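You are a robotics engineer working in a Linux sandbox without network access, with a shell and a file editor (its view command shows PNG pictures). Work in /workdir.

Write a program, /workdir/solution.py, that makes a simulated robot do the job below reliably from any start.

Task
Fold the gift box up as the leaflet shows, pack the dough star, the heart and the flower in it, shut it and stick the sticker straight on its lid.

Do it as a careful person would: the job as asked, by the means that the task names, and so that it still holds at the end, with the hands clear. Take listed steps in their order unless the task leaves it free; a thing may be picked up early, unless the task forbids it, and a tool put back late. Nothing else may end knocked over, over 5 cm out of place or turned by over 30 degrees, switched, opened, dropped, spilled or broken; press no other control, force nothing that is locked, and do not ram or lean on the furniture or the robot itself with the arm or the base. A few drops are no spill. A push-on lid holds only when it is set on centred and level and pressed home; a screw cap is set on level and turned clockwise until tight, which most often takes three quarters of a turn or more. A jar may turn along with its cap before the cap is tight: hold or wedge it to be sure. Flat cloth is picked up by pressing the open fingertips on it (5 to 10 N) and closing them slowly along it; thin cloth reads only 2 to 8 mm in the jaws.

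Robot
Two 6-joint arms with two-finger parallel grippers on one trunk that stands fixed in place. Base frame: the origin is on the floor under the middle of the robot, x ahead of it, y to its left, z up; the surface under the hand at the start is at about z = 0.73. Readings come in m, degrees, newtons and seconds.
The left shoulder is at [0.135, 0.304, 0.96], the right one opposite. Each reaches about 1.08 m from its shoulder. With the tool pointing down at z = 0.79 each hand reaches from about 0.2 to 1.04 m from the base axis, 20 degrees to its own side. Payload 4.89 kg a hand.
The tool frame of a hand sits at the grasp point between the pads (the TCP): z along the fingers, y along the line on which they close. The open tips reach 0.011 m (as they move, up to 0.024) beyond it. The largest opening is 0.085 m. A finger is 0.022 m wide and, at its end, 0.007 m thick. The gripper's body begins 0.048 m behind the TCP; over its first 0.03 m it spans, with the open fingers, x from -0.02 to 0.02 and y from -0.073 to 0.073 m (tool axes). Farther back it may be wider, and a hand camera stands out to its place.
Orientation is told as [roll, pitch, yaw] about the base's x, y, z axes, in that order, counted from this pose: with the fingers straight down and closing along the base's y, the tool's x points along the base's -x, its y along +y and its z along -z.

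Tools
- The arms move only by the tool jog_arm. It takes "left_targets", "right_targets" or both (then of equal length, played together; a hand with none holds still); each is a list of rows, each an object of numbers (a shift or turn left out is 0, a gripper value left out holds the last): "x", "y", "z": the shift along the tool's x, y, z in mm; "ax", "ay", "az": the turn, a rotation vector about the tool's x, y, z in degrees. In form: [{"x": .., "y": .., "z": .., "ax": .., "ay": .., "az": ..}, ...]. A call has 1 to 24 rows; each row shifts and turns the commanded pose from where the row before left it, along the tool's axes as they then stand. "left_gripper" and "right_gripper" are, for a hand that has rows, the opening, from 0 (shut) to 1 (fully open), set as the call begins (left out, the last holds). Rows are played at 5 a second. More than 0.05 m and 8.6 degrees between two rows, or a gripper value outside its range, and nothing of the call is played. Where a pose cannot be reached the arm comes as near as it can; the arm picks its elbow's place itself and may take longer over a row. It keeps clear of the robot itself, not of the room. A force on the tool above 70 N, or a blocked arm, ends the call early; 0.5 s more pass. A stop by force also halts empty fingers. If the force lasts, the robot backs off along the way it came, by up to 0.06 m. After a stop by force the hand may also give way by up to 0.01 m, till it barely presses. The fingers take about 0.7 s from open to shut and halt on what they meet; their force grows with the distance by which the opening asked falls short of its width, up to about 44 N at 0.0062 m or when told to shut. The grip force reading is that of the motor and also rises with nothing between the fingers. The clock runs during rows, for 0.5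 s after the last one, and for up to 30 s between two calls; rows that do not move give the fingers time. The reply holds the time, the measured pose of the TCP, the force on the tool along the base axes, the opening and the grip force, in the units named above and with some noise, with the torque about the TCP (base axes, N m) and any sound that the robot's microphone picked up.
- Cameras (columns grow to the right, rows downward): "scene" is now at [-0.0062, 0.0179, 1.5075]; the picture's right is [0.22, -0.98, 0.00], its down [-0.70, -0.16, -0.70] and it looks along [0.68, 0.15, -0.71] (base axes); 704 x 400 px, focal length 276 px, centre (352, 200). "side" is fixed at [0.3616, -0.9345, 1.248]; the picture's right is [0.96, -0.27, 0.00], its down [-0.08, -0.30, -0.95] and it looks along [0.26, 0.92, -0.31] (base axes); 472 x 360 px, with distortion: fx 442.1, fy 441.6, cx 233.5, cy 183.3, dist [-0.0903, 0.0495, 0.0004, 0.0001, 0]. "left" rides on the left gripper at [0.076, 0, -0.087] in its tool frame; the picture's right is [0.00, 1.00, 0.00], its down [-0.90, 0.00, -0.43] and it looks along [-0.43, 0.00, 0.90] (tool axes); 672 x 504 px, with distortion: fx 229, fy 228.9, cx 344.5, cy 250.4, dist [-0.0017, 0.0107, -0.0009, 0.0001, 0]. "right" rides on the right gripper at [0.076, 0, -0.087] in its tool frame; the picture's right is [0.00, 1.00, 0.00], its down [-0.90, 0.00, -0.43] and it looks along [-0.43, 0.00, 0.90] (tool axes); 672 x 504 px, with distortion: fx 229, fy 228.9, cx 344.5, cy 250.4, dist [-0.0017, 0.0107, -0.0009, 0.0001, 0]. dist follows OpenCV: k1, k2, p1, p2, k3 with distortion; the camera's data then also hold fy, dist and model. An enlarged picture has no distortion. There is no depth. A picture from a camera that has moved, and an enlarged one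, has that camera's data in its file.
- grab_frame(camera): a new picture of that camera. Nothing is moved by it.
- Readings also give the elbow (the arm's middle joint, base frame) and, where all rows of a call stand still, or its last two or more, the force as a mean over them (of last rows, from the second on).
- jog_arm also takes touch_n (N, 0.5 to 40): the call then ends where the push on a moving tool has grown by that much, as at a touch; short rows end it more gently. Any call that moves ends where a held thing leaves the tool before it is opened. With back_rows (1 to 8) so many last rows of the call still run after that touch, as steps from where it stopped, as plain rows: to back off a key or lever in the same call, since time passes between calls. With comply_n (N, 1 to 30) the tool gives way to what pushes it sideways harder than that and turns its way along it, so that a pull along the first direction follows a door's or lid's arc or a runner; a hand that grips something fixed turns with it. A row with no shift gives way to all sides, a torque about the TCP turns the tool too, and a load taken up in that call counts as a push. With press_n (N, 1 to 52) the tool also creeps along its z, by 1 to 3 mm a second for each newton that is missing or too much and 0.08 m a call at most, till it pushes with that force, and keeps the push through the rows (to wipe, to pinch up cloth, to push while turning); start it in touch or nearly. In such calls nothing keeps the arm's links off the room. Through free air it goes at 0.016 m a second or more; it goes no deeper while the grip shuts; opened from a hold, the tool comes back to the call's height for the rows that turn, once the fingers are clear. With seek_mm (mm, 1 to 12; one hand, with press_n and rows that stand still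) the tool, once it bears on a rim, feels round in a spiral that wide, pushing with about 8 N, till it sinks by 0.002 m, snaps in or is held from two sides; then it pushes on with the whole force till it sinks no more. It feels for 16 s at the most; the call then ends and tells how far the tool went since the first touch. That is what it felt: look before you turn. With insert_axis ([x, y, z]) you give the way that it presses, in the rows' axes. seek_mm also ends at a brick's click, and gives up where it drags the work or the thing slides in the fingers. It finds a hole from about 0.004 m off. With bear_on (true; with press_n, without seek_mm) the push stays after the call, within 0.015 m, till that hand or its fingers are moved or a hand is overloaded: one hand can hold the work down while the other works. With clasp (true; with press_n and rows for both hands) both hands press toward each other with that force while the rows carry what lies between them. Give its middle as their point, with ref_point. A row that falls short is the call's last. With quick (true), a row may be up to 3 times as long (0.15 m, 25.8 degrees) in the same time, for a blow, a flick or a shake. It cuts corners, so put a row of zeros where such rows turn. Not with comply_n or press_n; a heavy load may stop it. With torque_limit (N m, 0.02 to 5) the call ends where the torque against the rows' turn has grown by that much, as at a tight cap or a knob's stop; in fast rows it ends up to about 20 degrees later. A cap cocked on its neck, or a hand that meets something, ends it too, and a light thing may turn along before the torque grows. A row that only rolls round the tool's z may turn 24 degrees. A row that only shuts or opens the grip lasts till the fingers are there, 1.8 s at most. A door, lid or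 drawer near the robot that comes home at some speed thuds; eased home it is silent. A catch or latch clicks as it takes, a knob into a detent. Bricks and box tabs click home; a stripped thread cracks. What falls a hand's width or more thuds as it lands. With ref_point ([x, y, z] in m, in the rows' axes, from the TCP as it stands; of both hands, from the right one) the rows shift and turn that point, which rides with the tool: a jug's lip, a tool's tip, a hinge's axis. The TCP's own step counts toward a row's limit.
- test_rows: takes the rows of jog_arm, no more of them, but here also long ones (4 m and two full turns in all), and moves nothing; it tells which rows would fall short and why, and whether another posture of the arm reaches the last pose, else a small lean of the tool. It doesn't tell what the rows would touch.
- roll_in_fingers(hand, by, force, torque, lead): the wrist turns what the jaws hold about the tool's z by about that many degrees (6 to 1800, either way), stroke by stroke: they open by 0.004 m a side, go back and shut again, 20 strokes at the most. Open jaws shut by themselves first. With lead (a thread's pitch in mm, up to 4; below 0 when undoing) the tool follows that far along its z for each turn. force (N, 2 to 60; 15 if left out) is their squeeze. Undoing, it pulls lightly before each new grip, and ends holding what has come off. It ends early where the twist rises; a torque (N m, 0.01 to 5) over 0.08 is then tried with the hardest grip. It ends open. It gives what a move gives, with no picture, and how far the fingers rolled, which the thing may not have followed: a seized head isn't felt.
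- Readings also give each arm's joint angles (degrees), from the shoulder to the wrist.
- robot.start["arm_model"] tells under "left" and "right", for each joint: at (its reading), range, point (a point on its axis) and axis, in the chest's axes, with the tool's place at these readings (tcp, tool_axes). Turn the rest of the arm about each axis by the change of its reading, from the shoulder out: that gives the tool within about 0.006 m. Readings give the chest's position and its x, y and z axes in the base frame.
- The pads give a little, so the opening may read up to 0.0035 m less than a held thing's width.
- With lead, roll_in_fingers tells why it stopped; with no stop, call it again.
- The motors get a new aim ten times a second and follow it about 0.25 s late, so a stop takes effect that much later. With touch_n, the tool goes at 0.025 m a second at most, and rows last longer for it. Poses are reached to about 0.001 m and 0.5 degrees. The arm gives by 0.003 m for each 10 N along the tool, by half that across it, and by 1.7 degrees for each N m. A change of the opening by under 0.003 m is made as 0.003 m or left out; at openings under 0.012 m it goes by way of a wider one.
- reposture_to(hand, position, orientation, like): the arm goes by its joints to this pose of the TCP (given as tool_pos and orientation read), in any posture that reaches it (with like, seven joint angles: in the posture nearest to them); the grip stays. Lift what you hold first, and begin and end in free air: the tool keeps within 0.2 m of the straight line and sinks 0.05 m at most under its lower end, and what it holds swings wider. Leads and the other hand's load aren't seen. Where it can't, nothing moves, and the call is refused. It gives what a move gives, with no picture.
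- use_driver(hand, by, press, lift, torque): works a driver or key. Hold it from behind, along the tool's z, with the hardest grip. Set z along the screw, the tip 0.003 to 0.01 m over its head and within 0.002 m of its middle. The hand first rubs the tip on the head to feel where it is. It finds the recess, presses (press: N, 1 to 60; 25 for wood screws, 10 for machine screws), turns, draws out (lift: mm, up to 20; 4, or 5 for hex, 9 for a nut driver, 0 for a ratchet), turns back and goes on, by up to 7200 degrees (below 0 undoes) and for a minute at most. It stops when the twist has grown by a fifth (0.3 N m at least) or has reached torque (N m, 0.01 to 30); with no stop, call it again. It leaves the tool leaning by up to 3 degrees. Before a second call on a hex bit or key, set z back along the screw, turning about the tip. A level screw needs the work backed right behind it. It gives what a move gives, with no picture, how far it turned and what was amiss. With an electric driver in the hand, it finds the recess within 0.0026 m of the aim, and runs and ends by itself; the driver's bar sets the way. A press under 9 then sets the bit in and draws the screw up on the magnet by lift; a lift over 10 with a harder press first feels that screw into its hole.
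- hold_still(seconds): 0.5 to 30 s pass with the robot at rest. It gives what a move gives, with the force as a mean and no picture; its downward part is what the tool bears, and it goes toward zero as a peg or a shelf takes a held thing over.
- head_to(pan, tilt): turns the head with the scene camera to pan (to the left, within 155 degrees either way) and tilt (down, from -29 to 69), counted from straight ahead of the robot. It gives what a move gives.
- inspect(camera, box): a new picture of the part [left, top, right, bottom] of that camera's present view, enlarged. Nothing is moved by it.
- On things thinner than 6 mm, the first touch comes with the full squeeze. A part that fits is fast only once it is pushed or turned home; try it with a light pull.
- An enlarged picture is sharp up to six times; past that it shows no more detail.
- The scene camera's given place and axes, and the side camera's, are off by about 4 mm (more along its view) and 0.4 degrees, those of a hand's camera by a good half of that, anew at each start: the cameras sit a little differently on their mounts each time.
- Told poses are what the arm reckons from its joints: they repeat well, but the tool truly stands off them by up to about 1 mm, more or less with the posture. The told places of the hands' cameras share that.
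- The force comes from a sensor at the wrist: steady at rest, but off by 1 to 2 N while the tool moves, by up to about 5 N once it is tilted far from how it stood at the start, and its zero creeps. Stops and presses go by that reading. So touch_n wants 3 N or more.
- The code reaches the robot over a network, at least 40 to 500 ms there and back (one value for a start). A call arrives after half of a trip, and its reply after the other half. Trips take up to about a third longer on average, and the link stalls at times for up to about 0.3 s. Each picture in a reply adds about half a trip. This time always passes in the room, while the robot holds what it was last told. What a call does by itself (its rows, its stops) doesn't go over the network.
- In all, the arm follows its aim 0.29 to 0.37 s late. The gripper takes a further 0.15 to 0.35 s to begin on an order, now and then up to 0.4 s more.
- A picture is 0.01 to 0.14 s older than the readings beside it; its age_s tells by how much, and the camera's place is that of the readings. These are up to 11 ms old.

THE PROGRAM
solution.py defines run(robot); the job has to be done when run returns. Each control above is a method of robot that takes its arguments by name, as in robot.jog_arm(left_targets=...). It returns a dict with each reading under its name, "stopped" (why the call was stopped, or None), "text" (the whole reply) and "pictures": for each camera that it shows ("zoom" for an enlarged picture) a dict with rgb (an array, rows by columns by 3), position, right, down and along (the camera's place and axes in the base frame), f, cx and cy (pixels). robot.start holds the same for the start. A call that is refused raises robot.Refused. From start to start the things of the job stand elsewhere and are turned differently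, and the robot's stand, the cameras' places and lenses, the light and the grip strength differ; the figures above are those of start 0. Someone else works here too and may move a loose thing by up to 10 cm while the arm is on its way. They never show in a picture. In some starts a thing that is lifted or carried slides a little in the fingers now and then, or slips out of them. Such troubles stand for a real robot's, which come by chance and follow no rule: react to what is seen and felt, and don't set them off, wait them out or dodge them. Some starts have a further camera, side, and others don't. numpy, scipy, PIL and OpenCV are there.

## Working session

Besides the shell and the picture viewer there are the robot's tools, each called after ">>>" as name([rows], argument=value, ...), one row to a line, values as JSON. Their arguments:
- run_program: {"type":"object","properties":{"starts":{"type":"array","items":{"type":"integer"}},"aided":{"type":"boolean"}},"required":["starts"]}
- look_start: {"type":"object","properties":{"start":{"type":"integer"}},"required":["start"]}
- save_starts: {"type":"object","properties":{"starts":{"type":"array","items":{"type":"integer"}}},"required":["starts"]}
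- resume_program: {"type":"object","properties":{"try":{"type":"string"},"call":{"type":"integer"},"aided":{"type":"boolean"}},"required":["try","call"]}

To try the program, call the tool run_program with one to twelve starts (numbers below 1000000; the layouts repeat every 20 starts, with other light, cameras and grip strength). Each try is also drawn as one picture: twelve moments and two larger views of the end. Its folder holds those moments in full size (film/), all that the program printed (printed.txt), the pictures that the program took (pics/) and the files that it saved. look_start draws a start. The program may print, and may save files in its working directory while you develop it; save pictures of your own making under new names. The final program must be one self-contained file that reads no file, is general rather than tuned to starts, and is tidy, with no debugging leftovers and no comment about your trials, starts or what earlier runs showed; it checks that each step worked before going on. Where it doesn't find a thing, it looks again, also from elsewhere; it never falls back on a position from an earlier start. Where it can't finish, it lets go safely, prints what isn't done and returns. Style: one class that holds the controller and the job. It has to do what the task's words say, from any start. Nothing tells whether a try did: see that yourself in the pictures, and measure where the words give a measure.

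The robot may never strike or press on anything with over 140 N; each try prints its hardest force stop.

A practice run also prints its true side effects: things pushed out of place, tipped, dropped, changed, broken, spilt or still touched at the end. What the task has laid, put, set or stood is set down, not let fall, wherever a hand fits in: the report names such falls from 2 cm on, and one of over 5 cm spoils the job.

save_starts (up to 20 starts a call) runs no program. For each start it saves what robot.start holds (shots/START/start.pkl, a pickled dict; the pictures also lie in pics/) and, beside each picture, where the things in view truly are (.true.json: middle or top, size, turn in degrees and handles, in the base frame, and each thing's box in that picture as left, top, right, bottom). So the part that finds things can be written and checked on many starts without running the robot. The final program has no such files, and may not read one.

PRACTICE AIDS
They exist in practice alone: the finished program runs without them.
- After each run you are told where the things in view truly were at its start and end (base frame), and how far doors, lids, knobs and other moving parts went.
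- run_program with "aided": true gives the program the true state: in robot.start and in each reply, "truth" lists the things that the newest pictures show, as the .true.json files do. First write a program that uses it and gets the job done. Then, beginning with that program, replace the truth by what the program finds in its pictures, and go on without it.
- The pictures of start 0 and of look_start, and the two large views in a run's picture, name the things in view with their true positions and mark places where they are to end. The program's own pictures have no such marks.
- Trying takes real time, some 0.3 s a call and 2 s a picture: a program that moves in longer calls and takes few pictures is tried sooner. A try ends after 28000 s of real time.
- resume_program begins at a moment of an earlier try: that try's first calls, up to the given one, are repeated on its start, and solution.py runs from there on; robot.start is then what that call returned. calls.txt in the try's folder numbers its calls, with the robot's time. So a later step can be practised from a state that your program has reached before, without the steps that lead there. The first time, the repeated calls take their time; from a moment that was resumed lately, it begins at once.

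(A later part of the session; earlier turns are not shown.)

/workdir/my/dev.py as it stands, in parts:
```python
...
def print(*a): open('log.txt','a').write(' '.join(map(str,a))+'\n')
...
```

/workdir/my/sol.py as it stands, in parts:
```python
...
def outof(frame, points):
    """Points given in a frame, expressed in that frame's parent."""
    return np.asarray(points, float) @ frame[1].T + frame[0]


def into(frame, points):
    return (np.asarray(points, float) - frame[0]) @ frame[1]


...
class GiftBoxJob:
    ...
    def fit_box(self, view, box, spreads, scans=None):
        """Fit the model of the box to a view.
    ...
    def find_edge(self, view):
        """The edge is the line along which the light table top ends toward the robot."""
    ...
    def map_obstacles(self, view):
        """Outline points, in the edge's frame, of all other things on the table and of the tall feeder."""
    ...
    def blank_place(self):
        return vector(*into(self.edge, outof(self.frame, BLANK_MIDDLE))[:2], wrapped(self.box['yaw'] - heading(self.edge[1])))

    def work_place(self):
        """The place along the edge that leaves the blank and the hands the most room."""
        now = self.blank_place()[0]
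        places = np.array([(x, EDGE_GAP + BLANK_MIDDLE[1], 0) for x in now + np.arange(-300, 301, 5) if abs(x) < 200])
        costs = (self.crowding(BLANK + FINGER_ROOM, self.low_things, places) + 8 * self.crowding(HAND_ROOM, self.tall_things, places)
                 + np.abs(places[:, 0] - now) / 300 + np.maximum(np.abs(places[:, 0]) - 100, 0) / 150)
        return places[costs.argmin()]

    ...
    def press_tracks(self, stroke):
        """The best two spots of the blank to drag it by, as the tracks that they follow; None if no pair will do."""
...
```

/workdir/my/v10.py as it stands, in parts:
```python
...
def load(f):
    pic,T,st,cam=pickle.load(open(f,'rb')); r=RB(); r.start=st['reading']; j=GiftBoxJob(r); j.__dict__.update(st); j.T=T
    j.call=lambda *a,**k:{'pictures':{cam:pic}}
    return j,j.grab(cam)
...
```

```bash
cd /workdir; cat runs/066_start32/log.txt; ls runs/066_start32 runs/066_start32/film; cat runs/066_start32/calls.txt | tail -22 | cut -c1-220; cat my/x_drag.py; cat my/v12.py; cat my/v10.py
```

```text
[0] bring the blank to the table's edge #0 t=0 
  look q0.84 mv(-2.5,-0.9,0.0) err(5.0,-5.9,-0.0)  | 
  look q0.83 mv(0.1,-1.0,-0.1) err(6.5,-3.4,0.1)  | 
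  look q0.82 mv(0.3,-2.0,0.7) err(7.4,-0.5,-0.7)  | 
  look q0.78 mv(-1.4,0.5,0.3) err(7.0,2.5,-0.3)  | 
  look q0.81 mv(2.4,1.1,1.2) err(5.9,4.7,-0.2)  | 
  look q0.82 mv(3.8,-1.2,0.2) err(4.3,6.1,-0.2)  | 
   #42 drag:718 L(-21.9,125.6,3.3) F(1.6,-0.6,2.4) o0.0 R(62.6,-60.5,5.0) F(-0.3,0.5,1.2) o8.1 stopped in row 10 (right hand): the force on the tool passed its limit at 70 N (the readings are from after the stop); the commanded pose is now the m 
FAILED a hand was stopped (stopped in row 10 (right hand): the force on the tool passed its limit at 70 N (the readings are from after the stop); the commanded pose is now the measured one)
end #42 t=106 err(-0.4,28.4,-23.2)
runs/066_start32:
calls.txt
film
film.png
log.txt
p001_brinblantabl.pkl
p002_brinblantabl.pkl
p003_brinblantabl.pkl
p004_brinblantabl.pkl
p005_brinblantabl.pkl
p006_brinblantabl.pkl
p007_brinblantabl.pkl
p008_brinblantabl.pkl
p009_brinblantabl.pkl
p010_brinblantabl.pkl
p011_brinblantabl.pkl
p012_brinblantabl.pkl
pics
printed.txt
solution.py
state0.pkl

runs/066_start32/film:
00_0s.png
01_11s.png
02_18s.png
03_28s.png
04_40s.png
05_53s.png
06_58s.png
07_70s.png
08_81s.png
09_93s.png
10_99s.png
11_106s.png
21 52.9 s jog_arm
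22 57.3 s jog_arm
23 57.6 s grab_frame
24 58.5 s inspect
25 63.1 s jog_arm
26 65.2 s jog_arm
27 67.3 s jog_arm
28 70.3 s jog_arm
29 74.8 s jog_arm
30 75.2 s grab_frame
31 76.0 s inspect
32 80.5 s jog_arm
33 82.8 s jog_arm
34 84.9 s jog_arm
35 87.9 s jog_arm
36 92.5 s jog_arm
37 93.0 s grab_frame
38 93.9 s inspect
39 98.9 s jog_arm
40 101.0 s jog_arm
41 103.1 s jog_arm
42 105.9 s jog_arm
_mv=Dev.move
def mv(s,paths,*a,**k):
    def rep(w):
        s.grab('scene'); e=s.T['sticker']; b=s.T['gift box']; f=(1000*np.array(b['centre']),turned('z',b['yaw']))
        print(w,'sticker',f1(into(s.edge,1000*np.array(e['centre']))[:2]),e['yaw'],'blank',f1(into(s.edge,outof(f,BLANK_MIDDLE))[:2]),b['yaw']+90,'tip',f1(into(s.edge,outof(f,(204,-51,0)))[:2]),f1(into(s.edge,outof(f,(204,51,0)))[:2]),*[f1(into(s.edge,s.pose(h)[0])) for h in HANDS])
    if k.get('step')==15 and len(paths)==2:
        for i in range(len(paths['left'])): _mv(s,{h:[p[i]] for h,p in paths.items()},step=15); rep(i)
        raise Exception
    r=_mv(s,paths,*a,**k)
    if s.edge: rep('mv')
    return r
Dev.move=mv
# v12.py run_start : plan views of the drag sequence
import sys; A=sys.argv[1:]; __name__='x'; exec(open('/workdir/my/v10.py').read())
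tiles=[]
for f in sorted(glob.glob(f'/workdir/runs/{A[0]}/p*brin*.pkl')):
    j,v=load(f)
    if v['rgb'].shape[1]!=704: continue
    j.box=truebox(j.T); j.box,_=j.fit_box(v,j.box,{'x':10,'y':10,'yaw':5}); j.find_edge(v); j.map_obstacles(v); tiles.append(plan(j,len(tiles))[:,30:])
    e=j.T['sticker']; print('   sticker',into(j.edge,1000*np.array(e['centre'])),e['yaw'])
sheet([cv2.resize(t,None,fx=1.2,fy=1.2) for t in tiles],4)
# v10.py files... : look-inside pictures with likeness
exec(open('/workdir/my/v1.py').read())
def load(f):
    pic,T,st,cam=pickle.load(open(f,'rb')); r=RB(); r.start=st['reading']; j=GiftBoxJob(r); j.__dict__.update(st); j.T=T
    j.call=lambda *a,**k:{'pictures':{cam:pic}}
    return j,j.grab(cam)
if __name__=='__main__':
    rows=[]
    for f in sys.argv[1:]:
        j,v=load(f)
        if v['camera'] not in j.table_colour: continue
        P=j.project(v,outof(j.frame,[(-100,-70,0),(100,-70,60),(-100,70,60),(100,70,0),(-100,-70,60),(100,70,60)])); a=np.int32(np.maximum(P.min(0),0)); b=np.int32(P.max(0))
        L=np.dstack([j.likeness(v,n) for n in ('flower','star','heart')])
        cut=lambda im: cv2.resize(im[a[1]:b[1],a[0]:b[0]],(400,300),interpolation=cv2.INTER_CUBIC)
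        rows.append(np.vstack([cut(v['rgb'][:,:,::-1]),cut(np.uint8(L*255))]))
        print(f,v['camera'],[round(j.match_shape(v,n,raised(j.frame,CARD),60)[0],2) for n in SHAPES])
    cv2.imwrite('/workdir/my/a.png',np.hstack(rows))
```

```bash
cd /workdir; cat my/v1.py; cat my/v2.py; cat > my/v15.py <<'E'
import sys; __name__='x'; exec(open('/workdir/my/v10.py').read())
fs=sorted(glob.glob('/workdir/runs/066_start32/p*brin*.pkl'))
for k in range(0,len(fs),2):
    j,v=load(fs[k]); j2,z=load(fs[k+1])
    j.box,_=j2.fit_box(z,j2.box,{'x':10,'y':10,'yaw':5}); j.find_edge(v); j.map_obstacles(v)
    goal=j.work_place(); route,tight=j.route(goal)
    route = route[0] + 1.25 * (route - route[0])
    for most in (60,32,20)[int(tight):]:
        st=route[np.abs(route[:, 2] - route[0, 2]) <= most]; tr=j.press_tracks(st)
        if tr: break
    print('place',j.blank_place(),'goal',goal,tight,'to',st[-1],[into(j.frame,outof(j.edge,[*t[0],0]))[:2] for t in tr.values()],[t[-1]-t[0] for t in tr.values()], 'z',j.box['z'])
E
python3 my/v15.py
```

```text
import sys,pickle,glob,json,time,os
exec(''.join(open(f'/workdir/my/{n}.py').read() for n in ('p1','p2','p3','p3b','p4','p5','p6','p7') if os.path.exists(f'/workdir/my/{n}.py')))
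np.set_printoptions(precision=1,suppress=True,linewidth=200)
NM={'front wall':'front','back wall':'back','lid':'lid','tuck flap':'tuck'}
for h in HANDS: NM.update({f'{h} front ear':f'{h} front ear',f'{h} back ear':f'{h} back ear',f'{h} outer wall':f'{h} wall',f'{h} wall top':f'{h} rim',f'{h} inner wall':f'{h} lining',f'{h} lid wing':f'{h} wing'})
def truebox(T,b=None):
    b=dict(b or dict.fromkeys([*PANELS,'pitch','roll','rock'],0.0)); e=T['gift box']
    b.update(x=e['centre'][0]*1000,y=e['centre'][1]*1000,z=730.,yaw=e['yaw'])
    for k,v in NM.items():
        if 'gift box '+k in T: b[v]=T['gift box '+k]['now']
    return b
class RB: pass
def job(start):
    st=pickle.load(open(f'/workdir/shots/{start}/start.pkl','rb')); T={}
    r=RB(); r.start=st; j=GiftBoxJob(r)
    for f in glob.glob(f'/workdir/shots/{start}/pics/*.true.json'):
        t=json.load(open(f)); t=t.get('things',t) if isinstance(t,dict) else t
        for e in t: T[e['name']]=e
    j.call=lambda n,**k: st; j.T=T
    return j
def overlay(j,v,b):
    im=v['rgb'][:,:,::-1].copy(); d=j.draw_box(v,b)
    e=cv2.Canny(np.uint8(d*255),100,200)>0; im[e]=(0,255,0)
    c,t=j.card_and_table(v); m=np.dstack([t*120,d*100,c*255]).astype('u1')
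    return np.hstack([im,m])

def room(j,zone,things,places):
    c=j.crowding(zone,things,places).max(); return 35*(1-np.sqrt(c))
def plan(j,s):
    g=j.work_place(); r,tight=j.route(g); pt=j.press_tracks(r[np.abs(r[:,2]-r[0,2])<=40])
    print(s,'from %d,%d,%d'%tuple(j.blank_place()),'to %d'%g[0],'room %d %d route %d %d'%(room(j,BLANK+FINGER_ROOM,j.low_things,g),room(j,HAND_ROOM,j.tall_things,g),room(j,BLANK,j.low_things,r[2:]),room(j,BLANK,j.tall_things,r[2:])),int(tight),pt is not None)
    im=j.plan_view(j.frames['scene'],j.frames['scene']['rgb'],j.edge,600,4)[:,:,::-1].copy(); im[150]=(0,255,0)
    for P,c in ((j.low_things,(255,255,255)),(j.tall_things,(255,255,0))):
        for p in P: im[int(p[1]/4+150),int(p[0]/4+150)]=c
    for z in BLANK: cv2.polylines(im,[np.int32(j.placed(flat(z),g)/4+150.5)],False,(0,0,255))
    for h in pt or ():
        for p in pt[h]: cv2.circle(im,(int(p[0]/4+150),int(p[1]/4+150)),1,(0,255,255))
    im=im[110:290][::-1].copy(); cv2.putText(im,str(s),(3,175),0,0.6,(0,255,255),2); return im
def sheet(tiles,n):
    while len(tiles)%n: tiles.append(tiles[0]*0)
    cv2.imwrite('/workdir/my/a.png',np.vstack([np.hstack(tiles[i:i+n]) for i in range(0,len(tiles),n)]))
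exec(open('my/v1.py').read())
tiles=[]; t=time.time()
for s in range(20):
    j=job(s); j.stand_aside=lambda:0; j.zoom=lambda c,p,m:j.frames[c]
    j.look_at_box=lambda: j.box.update(j.fit_box(j.frames['scene'],j.box,dict(x=10,y=10,yaw=5))[0])
    j.survey(); tiles.append(plan(j,s))
sheet(tiles,4); print(time.time()-t)
j.box['rock']=20; print(outof(j.panel_poses(j.box,(np.zeros(3),np.eye(3)))['base'],(0,-56.5,1.5)))
place [ 60.7 123.5 143.8] goal [ 40.7 131.    0. ] True to [ 57.   94.9 116.8] [array([ 45., 195.]), array([-55., -84.])] [array([-29.9,  34.7]), array([ 18.6, -94.6])] z 730.0
place [ 60.6 108.7 123.7] goal [ 40.6 131.    0. ] True to [55.6 94.3 92.7] [array([ 45., 195.]), array([-55., -84.])] [array([-5.5, 64. ]), array([ -9.7, -94. ])] z 730.0
place [ 63.4 109.2 100.5] goal [ 38.4 131.    0. ] True to [55.5 91.  69.1] [array([-45., 195.]), array([ 55., -84.])] [array([-25.2,  59.5]), array([ 15. , -95.8])] z 730.0
place [ 60.6 106.7  80. ] goal [ 40.6 131.    0. ] True to [53.1 90.8 50. ] [array([-45., 195.]), array([ 55., -84.])] [array([ 2. , 59.7]), array([-12.1, -93.2])] z 730.0
place [ 62.5 107.8  61. ] goal [ 42.5 131.    0. ] True to [27.5 94.4 30.5] [array([-45., 195.]), array([115., -30.])] [array([-0.6, 55.9]), array([-22.9, -87.6])] z 730.0
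place [ 43.6 107.3  40. ] goal [ 38.6 131.    0. ] False to [ 37.3 136.9 -10. ] [array([-55.,  84.]), array([115., -30.])] [array([ 5.4, 80.8]), array([-50.5, -82.8])] z 730.0
```

View /workdir/runs/066_start32/film.png

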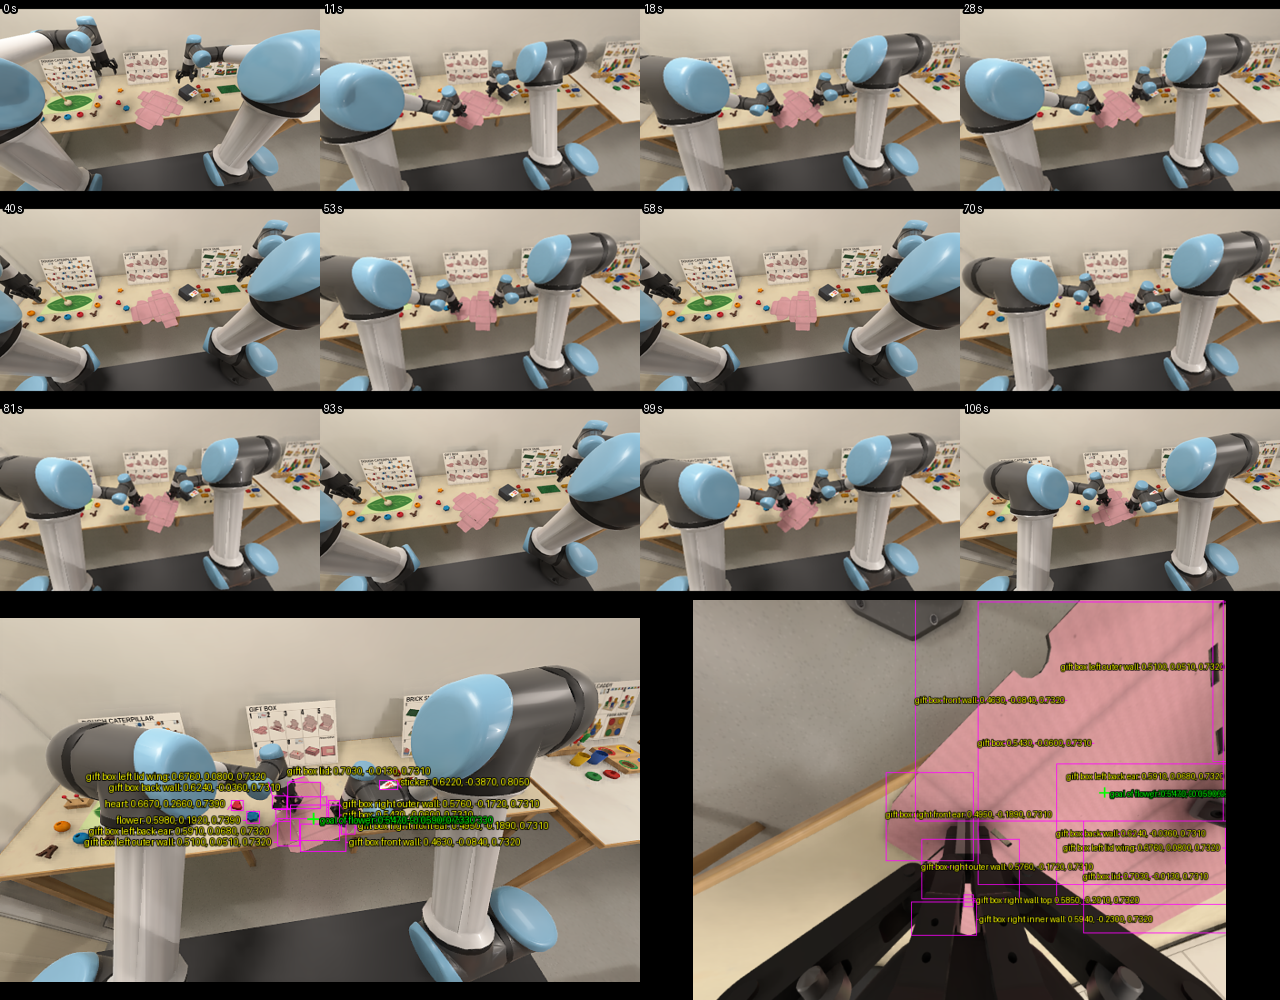

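```bash
cd /workdir; cat my/p5.py
```

```text
    # ------------------------------------------------------------------ folding the box

    def folded(self, creases):
        """Look at creases, given with the least angle that each has to have."""
        self.box.update({name: angle + 8 for name, angle in creases.items()})
        self.look_at_box(creases)
        return all(self.box[name] + self.box['rock'] * (name == 'back') >= angle for name, angle in creases.items())

    def start_back_crease(self, attempt):
        """Hold the back wall down and lift the base by its overhang, so that the lid end comes off the table."""
        def under_edge(angle, **options):
            return self.wedge(HALF_DEPTH, 168, angle, **options)

        self.keep_at_edge()
        presser = crosswise('left', 22, 15)
        self.move({'left': [self.at(-60, 78, 150, presser)] + [self.at(-15, 78, z, presser) for z in (60, 30, 10)],
                   'right': [self.at(120, -110, 150, tool(15, -15)), raised(under_edge(0, push=-21), 100), under_edge(0, push=-21)]},
                  dict.fromkeys(HANDS, 0))
        self.bear_down('left', 30)
        self.go('right', *map(under_edge, (0, 5, 10, 17, 25)), step=15)
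        self.go('right', *(under_edge(angle, depth=16) for angle in (35, 45, 55, 64, 50, 40, 30, 20)),
                under_edge(20, depth=16, push=-25))
        self.lift_off('left')
        self.move({'left': [self.at(-40, 50, 130, crosswise('left', 30)), self.at(-240, -20, 190, crosswise('left', 30))],
                   'right': [self.at(40, -135, 130, tool(15, -15)), self.at(230, -80, 170, tool(10, -10))]})

    def wedge(self, crease, length, angle, depth=30, push=0, lean=20):
        """The right fingers, leaning toward the robot, with their side under the overhanging edge of a panel."""
        (cos, sin), rotation = cos_sin(angle), tool(12, -lean)
        edge = vector(28, crease - length * cos + push, length * sin)
        return self.at(*(edge + depth * rotation[:, 2] + 11 * rotation[:, 0]), rotation)

    def fold_front(self, attempt):
        """Hold the base down, lift the front wall from below and lay it over well past upright."""
        def under_edge(angle, **options):
            return self.wedge(-HALF_DEPTH, 55, angle, **options)

        def on_wall(angle):
            cos, sin = cos_sin(angle)
            return self.at(24, -HALF_DEPTH - 45 * cos - 1.5 * sin - 11, 4.5 + 45 * sin - 1.5 * cos, tool(20))

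        self.keep_at_edge()
        presser = crosswise('left', 30)
        self.move({'left': [self.at(-60, 15, 130, presser)] + [self.at(-22, 15, z, presser) for z in (60, 25, 10)],
                   'right': [self.at(120, -120, 150, tool(15, -15)), raised(under_edge(0, push=-21), 130)]}, dict.fromkeys(HANDS, 0))
        self.bear_down('left', 30)
        self.go('right', under_edge(0, push=-21))
        self.go('right', *(under_edge(angle, push=1) for angle in (0, 10, 20, 30)), under_edge(45, depth=22), step=8)
        self.go('right', under_edge(60, depth=16, lean=15), under_edge(78, depth=13, lean=5),
                *map(on_wall, np.linspace(90, 144, 8)), wait=2)
        self.call('hold_still', seconds=5 + 5 * attempt)
        self.go('right', *map(on_wall, np.linspace(130, 70, 5)), self.at(40, -100, 120, tool(15)))
        self.lift_off('left')
        self.move({'left': [self.at(-60, 15, 130, presser), self.at(-240, -20, 190, presser)], 'right': [self.beside('right')]})

    def behind_lid(self, angle, reach, radius=183, lean=45):
        """The left fingers behind the lid's end, with the back wall at that angle."""
        cos, sin = cos_sin(angle)
        gap = 1.5 + 11 * sin + (33 * cos if cos > 0 else -7 * cos_sin(lean)[1] * cos)
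        return self.at(-reach, HALF_DEPTH + radius * cos + gap * sin, 1.5 + radius * sin - gap * cos, tool(-lean))

    def swing_back_wall(self):
        """Hold the right wall down, pass a finger under the lid and swing it up past upright."""
        start = max(16, self.box['back'] - 15)
        self.move({'right': [self.at(124, -17, z, crosswise('right', 30)) for z in (130, 45, 12)],
                   'left': [self.at(-210, 0, 170, tool(-45)), raised(self.behind_lid(start, 180), 100)]}, {'left': 0, 'right': 28})
        self.bear_down('right', 28)
        self.box['rock'] = 0.0
        self.go('left', raised(self.behind_lid(start, 150), 25), self.behind_lid(start, 110), self.behind_lid(start, 59),
                *(self.behind_lid(angle, np.interp(angle, (50, 90), (57, 36)), np.interp(angle, (50, 80), (183, 189)))
                  for angle in range(20, 121, 10) if angle > start))

    def leave_back_wall(self):
        self.go('left', *(self.behind_lid(angle, 15, 190, 10) for angle in (100, 85, 70)), self.behind_lid(70, 15, 260, 10))
        self.lift_off('right')
        self.move({'right': [self.at(180, -15, 120, crosswise('right', 30)), self.at(260, -40, 190, crosswise('right', 30))],
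                   'left': [self.at(-230, 120, 270, tool(-10)), self.beside('left')]})

    def raise_back(self, attempt):
        self.swing_back_wall()
        self.leave_back_wall()

    def fold_back(self, attempt):
        """Press the back wall down toward the base, and hold it there until it will stay upright."""
        def on_wall(angle):
            cos, sin = cos_sin(angle)
            return self.at(-5, HALF_DEPTH + 40 * cos + 1.5 * sin + 11, 1.5 + 40 * sin - 1.5 * cos, tool())

        slide = [self.behind_lid(*place) for place in ((122, 30, 140, 35), (125, 25, 100, 22), (128, 15, 65, 10))]
        goal = on_wall(151 + 2 * attempt)
        self.swing_back_wall()
        self.go('left', *slide, on_wall(132), on_wall(140), step=25, wait=2)
        for _ in range(7):
            if self.lifting_force('left') > 32:
                raise RuntimeError('the back wall does not give')
            self.go('left', raised(goal, -0.3 * max(0, self.lifting_force('left'))), wait=2)
            if self.pose('left')[0][2] < goal[0][2] + 0.7:
                break
        self.call('hold_still', seconds=20)
        self.go('left', on_wall(140), on_wall(130),
                *(self.behind_lid(angle, 15, radius, 10) for angle, radius in ((125, 65), (120, 100), (110, 150))))
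        self.leave_back_wall()

    def hold_box(self, hand, offset=30):
        """Pinch the front wall from above with this hand, and with this hand only."""
        if self.holder == hand:
            return
        self.release_box()
        pinch = self.at(SIDE[hand] * offset, -HALF_DEPTH - 1, 17, crosswise(hand, 25))
        self.go(hand, self.at(SIDE[hand] * 150, -90, 170, crosswise(hand, 25)), backed(pinch, 110), pinch, opening=47)
        self.holder = hand
        self.go(hand, pinch, opening=0, wait=5)
        if not 1.5 < self.opening(hand) < 5:
            raise RuntimeError('the front wall is not between the fingers')
        self.box['front'] = 90.0

    def release_box(self):
        hand, self.holder = self.holder, None
        if hand:
            self.grip(hand, 34)
            self.go(hand, backed(self.aim[hand], 100), self.at(SIDE[hand] * 150, -90, 170, crosswise(hand, 25)),
                    self.at(SIDE[hand] * 260, -60, 190, crosswise(hand, 15)))
            self.look_at_box()

    def fold_ears(self, hand, attempt):
        """Sweep the two ears of one side inward with a fingertip, far enough for them to stay square."""
        side = SIDE[hand]
        self.hold_box(OTHER[hand])
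        for end, name in ((-1, 'front'), (1, 'back')):
            def on_ear(angle):
                (cos, sin), share = cos_sin(angle), np.clip((angle - 30) / 100, 0, 1)
                gap = 1.5 + 11 * abs(cos) + 9 * abs(sin)
                return self.at(side * (85 + 33 * cos + gap * sin), end * (57 - 33 * sin + gap * cos), 15,
                               tool(side * (45 - 15 * share), -end * 18 * share))

            first = min(self.box[f'{hand} {name} ear'] - 22, 40)
            if self.box[f'{hand} {name} ear'] < LEAST_EAR:
                self.go(hand, raised(backed(on_ear(first), 70), 70), raised(backed(on_ear(first), 15), 60), on_ear(first),
                        *(on_ear(angle) for angle in (-10, 10, 30, 50, 70, 90, 110, 130, 145, 160, 170) if angle > first),
                        opening=0, wait=10)
                self.go(hand, *map(on_ear, (150, 130, 110, 90, 70)), backed(on_ear(70), 130))
        self.go(hand, self.beside(hand))

    def start_side_crease(self, hand, attempt):
        """Tip the box over onto this side's flap, which then no longer lies flat on the table."""
        holder = OTHER[hand]
        self.hold_box(holder)
        pinch = self.aim[holder]
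        hinge = self.at(SIDE[hand] * 88, 0, 0, np.eye(3))
        grasp = relative(hinge, pinch)
        angles = np.linspace(0, SIDE[hand] * (54 + 4 * attempt), 7)
        tipped = [compose(compose(hinge, (vector(0, 0, 4), turned('y', angle))), grasp) for angle in angles]
        self.go(holder, *tipped, tipped[-1], *tipped[::-1], pinch, wait=1)

    def straighten_back(self, attempt):
        """Folding its ears leaves the back wall leaning, in the side walls' way; a nudge behind the lid sets it upright."""
        def behind_lid(angle):
            cos, sin = cos_sin(angle)
            return self.at(-30, HALF_DEPTH + BLANK_TAIL * cos + 12.5, BLANK_TAIL * sin - 20, tool(-15))

        self.hold_box('right')
        start = min(self.box['back'], 84) - 7
        self.go('left', self.at(-190, 60, 260, tool(-15)), raised(behind_lid(start), 55), behind_lid(start),
                behind_lid(90), behind_lid(102 + 8 * attempt), opening=0, wait=2)
        self.go('left', behind_lid(start), raised(behind_lid(start), 55), self.at(-190, 60, 260, tool(-15)), self.beside('left'))

    def fold_side(self, hand, attempt):
        """Raise the side wall, roll its lining over the ears and press its two tabs into their slots."""
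        def finger(reach, z, lean=0):
            return self.at(SIDE[hand] * reach, 0, z, tool(SIDE[hand] * lean))

        def under_flap(angle, gap=0):
            (cos, sin), lean = cos_sin(angle), np.interp(angle, (20, 90), (32, 0))
            (lean_cos, lean_sin), depth = cos_sin(lean), np.interp(angle, (20, 40), (19, 24))
            return finger(88 + 115.5 * cos - depth * lean_sin + 14 * lean_cos + gap,
                          max(7, 1.5 + 115.5 * sin - depth * lean_cos - 14 * lean_sin), lean)

        def inner_finger(reach, z):
            return finger(reach + 31, z - 2.5)

        def on_lining(angle):
            (cos, sin), radius = cos_sin(angle), 37 + angle / 15
            return inner_finger(88 - radius * sin + 1.5 * cos, 56.5 + radius * cos + 1.5 * sin)

        self.hold_box(OTHER[hand])
        start = min(self.box[f'{hand} wall'], 70)
        self.arrive(hand, backed(under_flap(start, 14), 120), opening=0)
        self.go(hand, under_flap(start, 14), under_flap(start, -2),
                *(under_flap(angle) for angle in range(30, 81, 10) if angle > start), finger(145, 86))
        self.go(hand, inner_finger(120, 86), opening=48, wait=3)
        self.go(hand, inner_finger(108, 90), inner_finger(95, 93), *map(on_lining, range(15, 91, 15)))
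        self.go(hand, inner_finger(43, 20), step=8)
        for opening, reach in ((35, 77), (24, 81), (0, 84.5)):
            self.go(hand, finger(reach, 17))
            self.grip(hand, opening)
        for z in (20, 23):
            if self.opening(hand) > 12:
                self.go(hand, finger(84.5, z), wait=2)
        clicks = 0
        for z in (6, 0, -4, -8, -12, -16):
            clicks += self.go(hand, finger(84.5, z), wait=2).count('click')
            if clicks >= 2 or self.lifting_force(hand) > 55:
                break
        self.go(hand, finger(84.5, 14))
        self.grip(hand, 34)
        self.go(hand, finger(84.5, 100), self.beside(hand))
        self.box.update({f'{hand} wall': 90.0, f'{hand} rim': 80.0, f'{hand} lining': 100.0})

    def fold_tuck(self, attempt):
        """Pinch the upright lid through its right wing and fold the tuck flap, but not so far that it loses its spring."""
        def on_flap(angle):
            cos, sin = cos_sin(angle)
            return self.touching(vector(15, LID_HINGE[0] - 36 * sin, LID_HINGE[1] + LID_LENGTH + 36 * cos), (0, cos, sin),
                                 tool(-25, 15 - 0.15 * angle))

        self.hold_box('left')
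        pinch = self.at(53, LID_HINGE[0], LID_HINGE[1] + 72, crosswise('right', 55))
        self.go('right', backed(pinch, 150), backed(pinch, 90), pinch, opening=43)
        self.go('right', pinch, opening=0, wait=5)
        if not 1.5 < self.opening('right') < 5:
            raise RuntimeError('the lid is not between the fingers')
        self.holder = None
        self.grip('left', 34)
        self.go('left', backed(self.aim['left'], 90))
        self.go('left', self.at(-60, -50, 250, tool(-25, 15)), raised(on_flap(-20), 50),
                *map(on_flap, (-20, 0, 15, 30, 50, 70, 90, 110, 130 + 5 * attempt)), opening=0, wait=2)
        self.go('left', *map(on_flap, (110, 90, 70, 50)), raised(on_flap(50), 50), self.at(-200, -20, 250, tool(-20)), self.beside('left'))
        self.grip('right', 30)
        self.go('right', backed(pinch, 150), self.at(260, -40, 200, crosswise('right', 30)))

    def fold_wing(self, hand, attempt):
        side = SIDE[hand]

        def on_wing(angle):
            cos, sin = cos_sin(angle)
            rotation = tool(side * np.interp(angle, (100, 170), (35, 22)), np.interp(angle, (0, 60, 110, 170), (15, 5, -15, -42)))
            return self.touching(vector(side * (77.5 + 34 * cos), LID_HINGE[0] - 34 * sin, LID_HINGE[1] + 36), (side * sin, cos, 0), rotation)

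        self.hold_box(OTHER[hand], 0)
        self.go(hand, self.at(side * 190, -20, 200, tool(side * 35, 15)), backed(on_wing(-25), 110),
                *map(on_wing, (-25, 0, 15, 30, 50, 70, 90, 110, 130, 150, 160, 172)), opening=0, wait=10)
        self.go(hand, *map(on_wing, (150, 130, 110, 90, 70)), backed(on_wing(70), 100), self.beside(hand))
        self.box[f'{hand} wing'] = 86.0
        self.release_box()
```

```bash
cd /workdir; cat my/p6.py my/p7.py; cat my/ed.py
```

```text
    # ------------------------------------------------------------------ packing

    def likeness(self, view, name):
        """How much each pixel has the colour of a dough shape (0 to 1)."""
        def shares(red, blue):
            channels = np.exp(np.stack([red, 0 * red, blue], axis=-1))
            return channels / channels.sum(axis=-1, keepdims=True)

        own = shares(*vector(*SHAPES[name].tint))
        unlike = np.linalg.norm(shares(*self.tints(view)[:2]) - own, axis=-1) / np.linalg.norm(own - 1 / 3)
        return np.clip((0.7 - unlike) / 0.3, 0, 1).astype('f4')

    def match_shape(self, view, name, near, reach):
        likeness, faces = self.likeness(view, name), layers(SHAPES[name].outline, DOUGH_HEIGHT)
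        half = SHAPES[name].period // 2
        _, rough = self.match(view, likeness, near, faces, range(-half, half, 12), reach, 2)
        return self.match(view, likeness, rough, faces, range(-10, 11, 2), 4, 0.7)

    def find_shape(self, name):
        shape = SHAPES[name]
        return self.search(name, lambda view: self.likeness(view, name), layers(shape.outline, DOUGH_HEIGHT), range(0, shape.period, 12),
                           lambda view, near: self.match_shape(view, name, near, 12), 0.82)

    def look_inside(self):
        """Note which shapes lie on the floor of the box, and where."""
        self.arrive('left', self.at(-30, -50, 200, tool()), self.at(0, -25, 215, tool(0, 15)), opening=FULL_OPENING)
        view = self.grab('left')
        self.packed = {}
        for name in SHAPES:
            quality, pose = self.match_shape(view, name, raised(self.frame, CARD), 60)
            if quality > 0.6 and (np.abs(into(self.frame, pose[0])[:2]) < (66, 43)).all():
                self.packed[name] = relative(self.frame, pose)

    def free_spot(self, name, turn):
        """The spot for a shape's grip, near its usual one, that keeps it and the fingers clear of the walls and the others."""
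        shape = SHAPES[name]
        free = np.zeros((201, 201), 'u1')
        free[100 - 47:100 + 52, 100 - 72:100 + 73] = 1
        for other, pose in self.packed.items():
            cv2.fillPoly(free, [np.int32(outof(pose, flat(SHAPES[other].outline))[:, :2] + 100.5)], 0)
        room = cv2.distanceTransform(free, cv2.DIST_L2, 5) - cv2.distanceTransform(1 - free, cv2.DIST_L2, 5)
        outline = (flat(shape.outline) @ turned('z', turn))[:, :2] - (0, shape.grip_y)
        fingers = [(side * (shape.opening / 2 + x), y) for side in (-1, 1) for x in (0, 11.5) for y in (-14, 0, 11)]
        points = np.vstack([outline, (outline + np.roll(outline, 1, axis=0)) / 2, fingers])
        spots = np.mgrid[-20:21, -26:23].reshape(2, -1).T
        columns, rows = np.int32(spots[:, None] + points + 100.5).T
        clearances = room[rows, columns].min(axis=0)
        best = (np.minimum(clearances, 5) - np.linalg.norm(spots - shape.spot, axis=1) / 20).argmax()
        return spots[best], clearances[best]

    @staticmethod
    def grasp(place, lean):
        """The pose in which the fingers, leaning toward -y of a place, close round its middle just above its plane."""
        return compose(place, (vector(0, 0, 4 + 11 * cos_sin(lean)[1]), tool(0, -lean)))

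    @staticmethod
    def grip_place(name, pose, turn):
        return compose(compose(pose, (np.zeros(3), turned('z', turn))), (vector(0, SHAPES[name].grip_y, 0), np.eye(3)))

    def carry_path(self, hand, grasp, lean):
        """Low over the table, from a grasp to a place beside the box."""
        x, y, _ = into(self.frame, grasp[0])
        lifted = raised(grasp, CARRY_HEIGHT)
        outside = lifted[0] + self.frame[1][:, 0] * SIDE[hand] * max(0, 230 - abs(x)) * (y > 30), lifted[1]
        return [lifted, outside, self.grasp(self.at(SIDE[hand] * 230, 0, CARRY_HEIGHT, np.eye(3)), lean)]

    def choose_grip(self, hand, name, pose):
        """The turn of the hand about a shape, and its lean, that keep it clear of the box and of other things."""
        view = self.frames['scene']
        other = (~self.card_and_table(view)[1] & (cv2.dilate(self.likeness(view, name), square(3)) < 0.3)).astype('f4')
        fingers = np.array([[(side * x, y, 8) for side in (-1, 1) for x in (35, 41, 47) for y in (-12, 0, 12)]])
        options = []
        for turn in range(0, 360, min(SHAPES[name].period, 180)):
            spot, clearance = self.free_spot(name, turn)
            lean = np.interp(spot[1], (-20, 20), (10, 24))
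            place = self.grip_place(name, pose, turn)
            path = self.carry_path(hand, self.grasp(place, lean), lean)
            hull = into(self.frame, [outof(between(*leg, share), HAND_HULL) for leg in zip(path, path[1:]) for share in (0, 0.3, 0.6)])
            room = np.linalg.norm(np.maximum(np.abs(hull - (0, 0, 100)) - (90, 60, 100), 0), axis=-1).min()
            cost = (abs(heading(self.frame[1].T @ place[1])) / 180 + max(0, 40 - room) / 10 - min(clearance, 3) / 3
                    + 6 * self.sample(view, other, outof(place, fingers)).mean())
            options.append((cost, turn, lean, spot, path))
        for _, turn, lean, spot, path in sorted(options, key=lambda option: option[0]):
            if self.reachable(hand, raised(path[0], 70), raised(path[0], -CARRY_HEIGHT), *path):
                return turn, lean, spot
        raise RuntimeError(f'the {name} is out of reach')

    def squeeze(self, hand):
        return self.reading[hand + '_gripper_force']

    def pick_up(self, hand, name, pose, turn, lean):
        """Come down round a shape, watching it on the way, and take it gently. Returns the grasp."""
        shape = SHAPES[name]
        for height in (110, 40):
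            self.arrive(hand, raised(self.grasp(self.grip_place(name, pose, turn), lean), height), opening=shape.opening + 21)
            quality, seen = self.match_shape(self.grab(hand), name, pose, 16)
            if quality < 0.65 or abs(heading(pose[1].T @ seen[1])) > 25:
                raise RuntimeError(f'the {name} is no longer where it was')
            pose = seen
        grasp = self.grasp(self.grip_place(name, pose, turn), lean)
        self.go(hand, raised(grasp, 28), grasp, step=15, wait=1)
        for tighter in (0, 1.5, 3):
            self.grip(hand, shape.opening - tighter)
            self.call('hold_still', seconds=1)
            if self.squeeze(hand) > 0.9:
                return grasp
            self.grip(hand, shape.opening + 12)
        raise RuntimeError(f'the fingers do not feel the {name}')

    def set_down(self, hand, name, spot, lean):
        """Carry the held shape over the side wall and set it on the floor of the box."""
        def over(x, y, height):
            return self.grasp(self.at(x, y, CARD + height, np.eye(3)), lean)

        x, y = spot
        self.go(hand, over(SIDE[hand] * 165, -20, 66), over(x, -24, 66), over(x, -22, 50), over(x, y - 3, 23), over(x, y, 20))
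        self.go(hand, over(x, y, 0), step=8, wait=1)
        self.grip(hand, SHAPES[name].opening + 10)
        self.go(hand, over(x, y, 20), backed(over(x, y, 20), 100), step=25)
        self.go(hand, self.beside(hand))

    def make_room(self, name):
        """Slide the first shape toward the left wall, where the fingers could not have set it down."""
        def finger(x, z):
            return self.at(x, y, z, tool(0, -22))

        start, y, _ = np.minimum(self.packed[name][0], 23)
        if -35 < start < 0 < y:
            self.go('left', self.at(0, -55, 150, tool(0, -10)), backed(finger(start + 40, 32), 90), finger(start + 40, 32),
                    finger(start + 40, 12), opening=0)
            self.go('left', finger(-15, 12), step=8, wait=1)
            self.go('left', finger(-5, 13), finger(-5, 30), backed(finger(-5, 30), 100))
            self.look_inside()

    def pack(self, name, attempt):
        pose = self.find_shape(name)
        self.look_at_box()
        x, y, _ = into(self.frame, pose[0])
        if abs(x) < 90 and abs(y) < 60:
            raise RuntimeError(f'the {name} does not lie flat in the box')
        hand = 'left' if x < 0 else 'right'
        turn, lean, spot = self.choose_grip(hand, name, pose)
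        self.arrive(hand, *self.carry_path(hand, self.pick_up(hand, name, pose, turn, lean), lean))
        self.look_at_box()
        if self.squeeze(hand) < 0.5:
            raise RuntimeError(f'the {name} has slipped out of the fingers')
        self.set_down(hand, name, spot, lean)

    def is_packed(self, name):
        self.look_at_box()
        self.look_inside()
        if list(self.packed) == [name]:
            self.make_room(name)
        self.go('left', self.at(-150, -50, 230, tool()), self.beside('left'))
        return name in self.packed

    # ------------------------------------------------------------------ shutting the lid

    def swing_lid(self):
        """Straddle the corner between lid and tuck, swing it down, and let the tuck go behind the front wall."""
        def astride(angle, y=0, z=0):
            lid_normal, tuck_normal, closing = (vector(*cos_sin(a)) for a in (angle, angle + 116, angle / 2))
            corner = LID_HINGE + LID_LENGTH * vector(-lid_normal[1], lid_normal[0])
            middle = corner + np.linalg.solve([lid_normal, tuck_normal], (CARD / 2 - gap / 2 * lid_normal @ closing,
                                                                          CARD / 2 + gap / 2 * tuck_normal @ closing))
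            return self.at(30, *middle + (y, z), turned('x', angle / 2) @ crosswise('right', 10))

        gap, presser = 28, tool(-25, -15)
        self.move({'left': [self.at(-150, -60, 170, presser), self.at(-45, -60, 110, presser), self.at(-45, -60, 66, presser)],
                   'right': [self.at(200, 0, 270, crosswise('right', 10))]}, {'left': 0, 'right': gap}, wait=1)
        self.bear_down('left', 22)
        self.arrive('right', astride(0, 4, 110), astride(0, 4, 65))
        self.go('right', astride(0, 4, 25), *map(astride, (0, 10, 20, 30, 40, 55, 62, 68, 72)), step=10, wait=1)
        self.lift_off('left')
        self.go('left', self.at(-200, -80, 170, presser))
        self.go('right', astride(72, -18), astride(72, -18, -10), step=6, wait=1)
        for z in (-20, -27):
            if self.lifting_force('right') < 8:
                self.go('right', astride(72, -18, z), step=6, wait=2)
        self.go('right', astride(72, -21), step=6)
        self.go('right', astride(72, -30, 60), self.at(200, -70, 200, crosswise('right', 20)), self.beside('right'))

    def shut(self, attempt):
        """Swing the lid down unless its tuck is in already; then press it home and hold it there while its crease settles."""
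        self.look_at_box()
        if self.box['lid'] < 70:
            self.swing_lid()
        self.arrive('left', self.at(-60, -30, 150, tool(-10)), self.at(0, -30, 90, tool(-10)), opening=0)
        self.go('left', self.at(0, -30, 51, tool(-10)), step=5, wait=2)
        self.call('hold_still', seconds=10 + 10 * attempt)
        self.go('left', self.at(0, -30, 75, tool(-10)), self.at(-120, -30, 150, tool(-15)), self.beside('left'))
        self.box.update(lid=90.0, tuck=90.0)

    def is_shut(self):
        """Only a view from the side shows whether the lid is level; it is so only with the tuck and the wings inside."""
        self.look_at_box()
        over = self.at(-170, 0, 120, crosswise('left', 35))
        self.arrive('left', over, self.at(-150, 0, 58, crosswise('left', 50)), opening=FULL_OPENING)
        profile, _ = self.fit_box(self.grab('left'), self.box, {'y': 3, 'z': 3, 'pitch': 0.3, 'lid': 10}, {'lid': (0, 90)})
        self.go('left', over, self.beside('left'))
        self.box['lid'] = profile['lid']
        return self.box['lid'] > 87

    # ------------------------------------------------------------------ the sticker

    def match_sticker(self, view, near, reach, turn):
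        """Look for the sticker's white paper and bright print, in the plane of a pose and within a reach and a turn of it."""
        red, blue, light = self.tints(view)
        paper = np.clip(np.min([(blue - red - 0.03) / 0.06, (0.15 - red) / 0.1, (light + 0.5) / 0.2], axis=0), 0, 1)
        ink = np.clip((red - blue - 0.3) / 0.15, 0, 1) * (light + red > -0.5)
        brush = square(int(3.5 * view['f'] / np.linalg.norm(near[0] - view['pose'][0])) * 2 + 1)
        likeness = cv2.morphologyEx(np.maximum(paper, ink), cv2.MORPH_CLOSE, brush)
        _, rough = self.match(view, likeness, near, [flat(STICKER)], range(-turn, turn + 1, 5), reach, 2)
        return self.match(view, likeness, rough, [flat(STICKER)], np.arange(-5, 5.1, 0.5), 4, 0.8)

    def find_sticker(self):
        def on_feeder(view, feeder):
            return self.match_sticker(view, (feeder[0] + (-55, 0, FEEDER_HEIGHT), self.frame[1]), 50, 60)

        return self.search('sticker', self.darkness, layers(FEEDER, FEEDER_HEIGHT), range(0, 90, 15), on_feeder, 0.78)

    def peel_sticker(self):
        """Pinch the edge that overhangs the feeder and lift the sticker off. Returns the hand's pose in the sticker's frame."""
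        def near_edge(y, z):
            return compose(sticker, (vector(0, y, z), turned('x', lean) @ rotation))

        sticker = self.find_sticker()
        for sense, (lean, outward) in product((-1, 1), ((50, 0), (50, 15), (45, 15), (40, 15), (40, 30))):
            rotation = tool(outward, 0, (0, sense, 0))
            if self.reachable('right', near_edge(-70, 100), near_edge(-55, 0), near_edge(-9, 0), near_edge(-20, 90)):
                break
        else:
            raise RuntimeError('the sticker is out of reach')
        self.arrive('right', compose(sticker, (vector(0, -10, 90), tool(0, -12))), opening=60)
        quality, sticker = self.match_sticker(self.grab('right'), sticker, 20, 10)
        if quality < 0.7:
            raise RuntimeError('the sticker is no longer where it was')
        self.arrive('right', near_edge(-70, 100), near_edge(-50, 0), opening=36)
        self.go('right', near_edge(-9, 0), step=15, wait=1)
        self.go('right', near_edge(-9, 0), opening=0, wait=6)
        self.go('right', near_edge(-9, 8), near_edge(-12, 20), near_edge(-15, 35), near_edge(-20, 60), step=5)
        self.go('right', near_edge(-20, 90))
        return vector(0, -11, 0), turned('x', 90) @ rotation

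    def lay_sticker(self, hold):
        """Measure how the sticker sits in the fingers, lay its far edge on the lid, pin it there and let go of the near edge."""
        def sticker(y, z, x=0):
            slope = turned('x', -40)
            return self.at(*(vector(x, y, z) + STICKER_SPOT + 11 * slope[:, 1]), slope)

        def holding(y, z, x=0):
            return compose(sticker(y, z, x), hold)

        def pin(x, z):
            return self.touching(vector(x, 9, z) + STICKER_SPOT, (0, 0, 1), tool(-25, 10), 0)

        self.look_at_box()
        self.move({'left': [self.at(-95, 25, 200, crosswise('left', 0))], 'right': [holding(-3, 110), holding(-3, 40, -20)]},
                  {'left': FULL_OPENING, 'right': 0}, wait=2)
        self.aim = {hand: self.pose(hand) for hand in HANDS}
        quality, seen = self.match_sticker(self.grab('left'), sticker(-3, 40, -20), 15, 20)
        if quality < 0.55:
            raise RuntimeError('the sticker is not in the fingers')
        hold = relative(seen, self.pose('right'))
        self.arrive('left', pin(-100, 60), opening=0)
        self.go('right', holding(-5, 32), step=10)
        self.go('right', holding(-5, 22), holding(-8, 16), holding(-10.5, 10), holding(-11.5, 7), step=3, wait=1)
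        self.go('left', pin(0, 30), pin(0, 6))
        for z in (-4, -7):
            if self.lifting_force('left') < 5:
                self.go('left', pin(0, z), step=3, wait=2)
        self.go('right', holding(-11.5, 10), opening=8.5, wait=4)
        self.go('right', holding(-42, 10), step=3)
        self.go('right', holding(-60, 50), self.at(200, -70, 200, crosswise('right', 15)), self.beside('right'))
        self.go('left', pin(0, 25), pin(-110, 70))

    def press_sticker(self, sticker):
        """Dab the whole sticker down with the flat ends of the left fingers."""
        def finger(x, y, z):
            return self.at(*outof(sticker, (x, y, z)), crosswise('left', 0))

        self.arrive('left', finger(0, 0, 30))
        for x, y in ((-10, 12), (10, 12), (10, -12), (-10, -12), (-31, -12), (-31, 12), (31, 12), (31, -12)):
            self.go('left', finger(x, y, 14), finger(x, y, 3), finger(x, y, -4), step=12, wait=2)
            if self.lifting_force('left') < 4:
                self.go('left', finger(x, y, -7), wait=2)
            self.go('left', finger(x, y, 14), step=12)
        self.go('left', finger(-60, -20, 90), self.beside('left'))

    def sticker_on_lid(self):
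        """The sticker's pose in the box frame; None if it does not lie on the lid."""
        quality, pose = self.match_sticker(self.look_at_box(), self.at(*STICKER_SPOT, np.eye(3)), 25, 30)
        return relative(self.frame, pose) if quality > 0.65 else None

    def stick(self, attempt):
        """Peel the sticker off and lay it on the lid, again if it has clung to the fingers."""
        hold = self.peel_sticker()
        for _ in range(3):
            self.lay_sticker(hold)
            sticker = self.sticker_on_lid()
            if sticker:
                return self.press_sticker(sticker)
        raise RuntimeError('the sticker clings to the fingers')

    def is_stuck(self):
        """Whether the sticker lies on the lid; if it does but is askew, nothing can be done about it."""
        sticker = self.sticker_on_lid()
        if sticker and abs(heading(sticker[1])) > 4:
            print('Not done: the sticker is on the lid, but not straight.')
        return sticker is not None
import glob
def R(a,b,n=1):
    fs=[f for f in sorted(glob.glob('/workdir/my/p[0-9]*.py'))+['/workdir/my/dev.py'] if a in open(f).read()]
    c=sum(open(f).read().count(a) for f in fs)
    assert c==n,(c,a[:80])
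    for f in fs:
        s=open(f).read(); open(f,'w').write(s.replace(a,b))
def M(name,new):
    "replace a whole method"
    import re
    fs=[f for f in sorted(glob.glob('/workdir/my/p[0-9]*.py')) if f'    def {name}(' in open(f).read()]
    assert len(fs)==1,(name,fs); s=open(fs[0]).read(); a=s.index(f'\n    def {name}(')+1
    m=re.search(r'\n\n(    def |    @|    # ---|\ndef )',s[a:]); b=a+m.start()+1 if m else len(s)
    open(fs[0],'w').write(s[:a]+new.strip('\n')+'\n'+s[b:] if new else s[:a-1]+s[b:])
```

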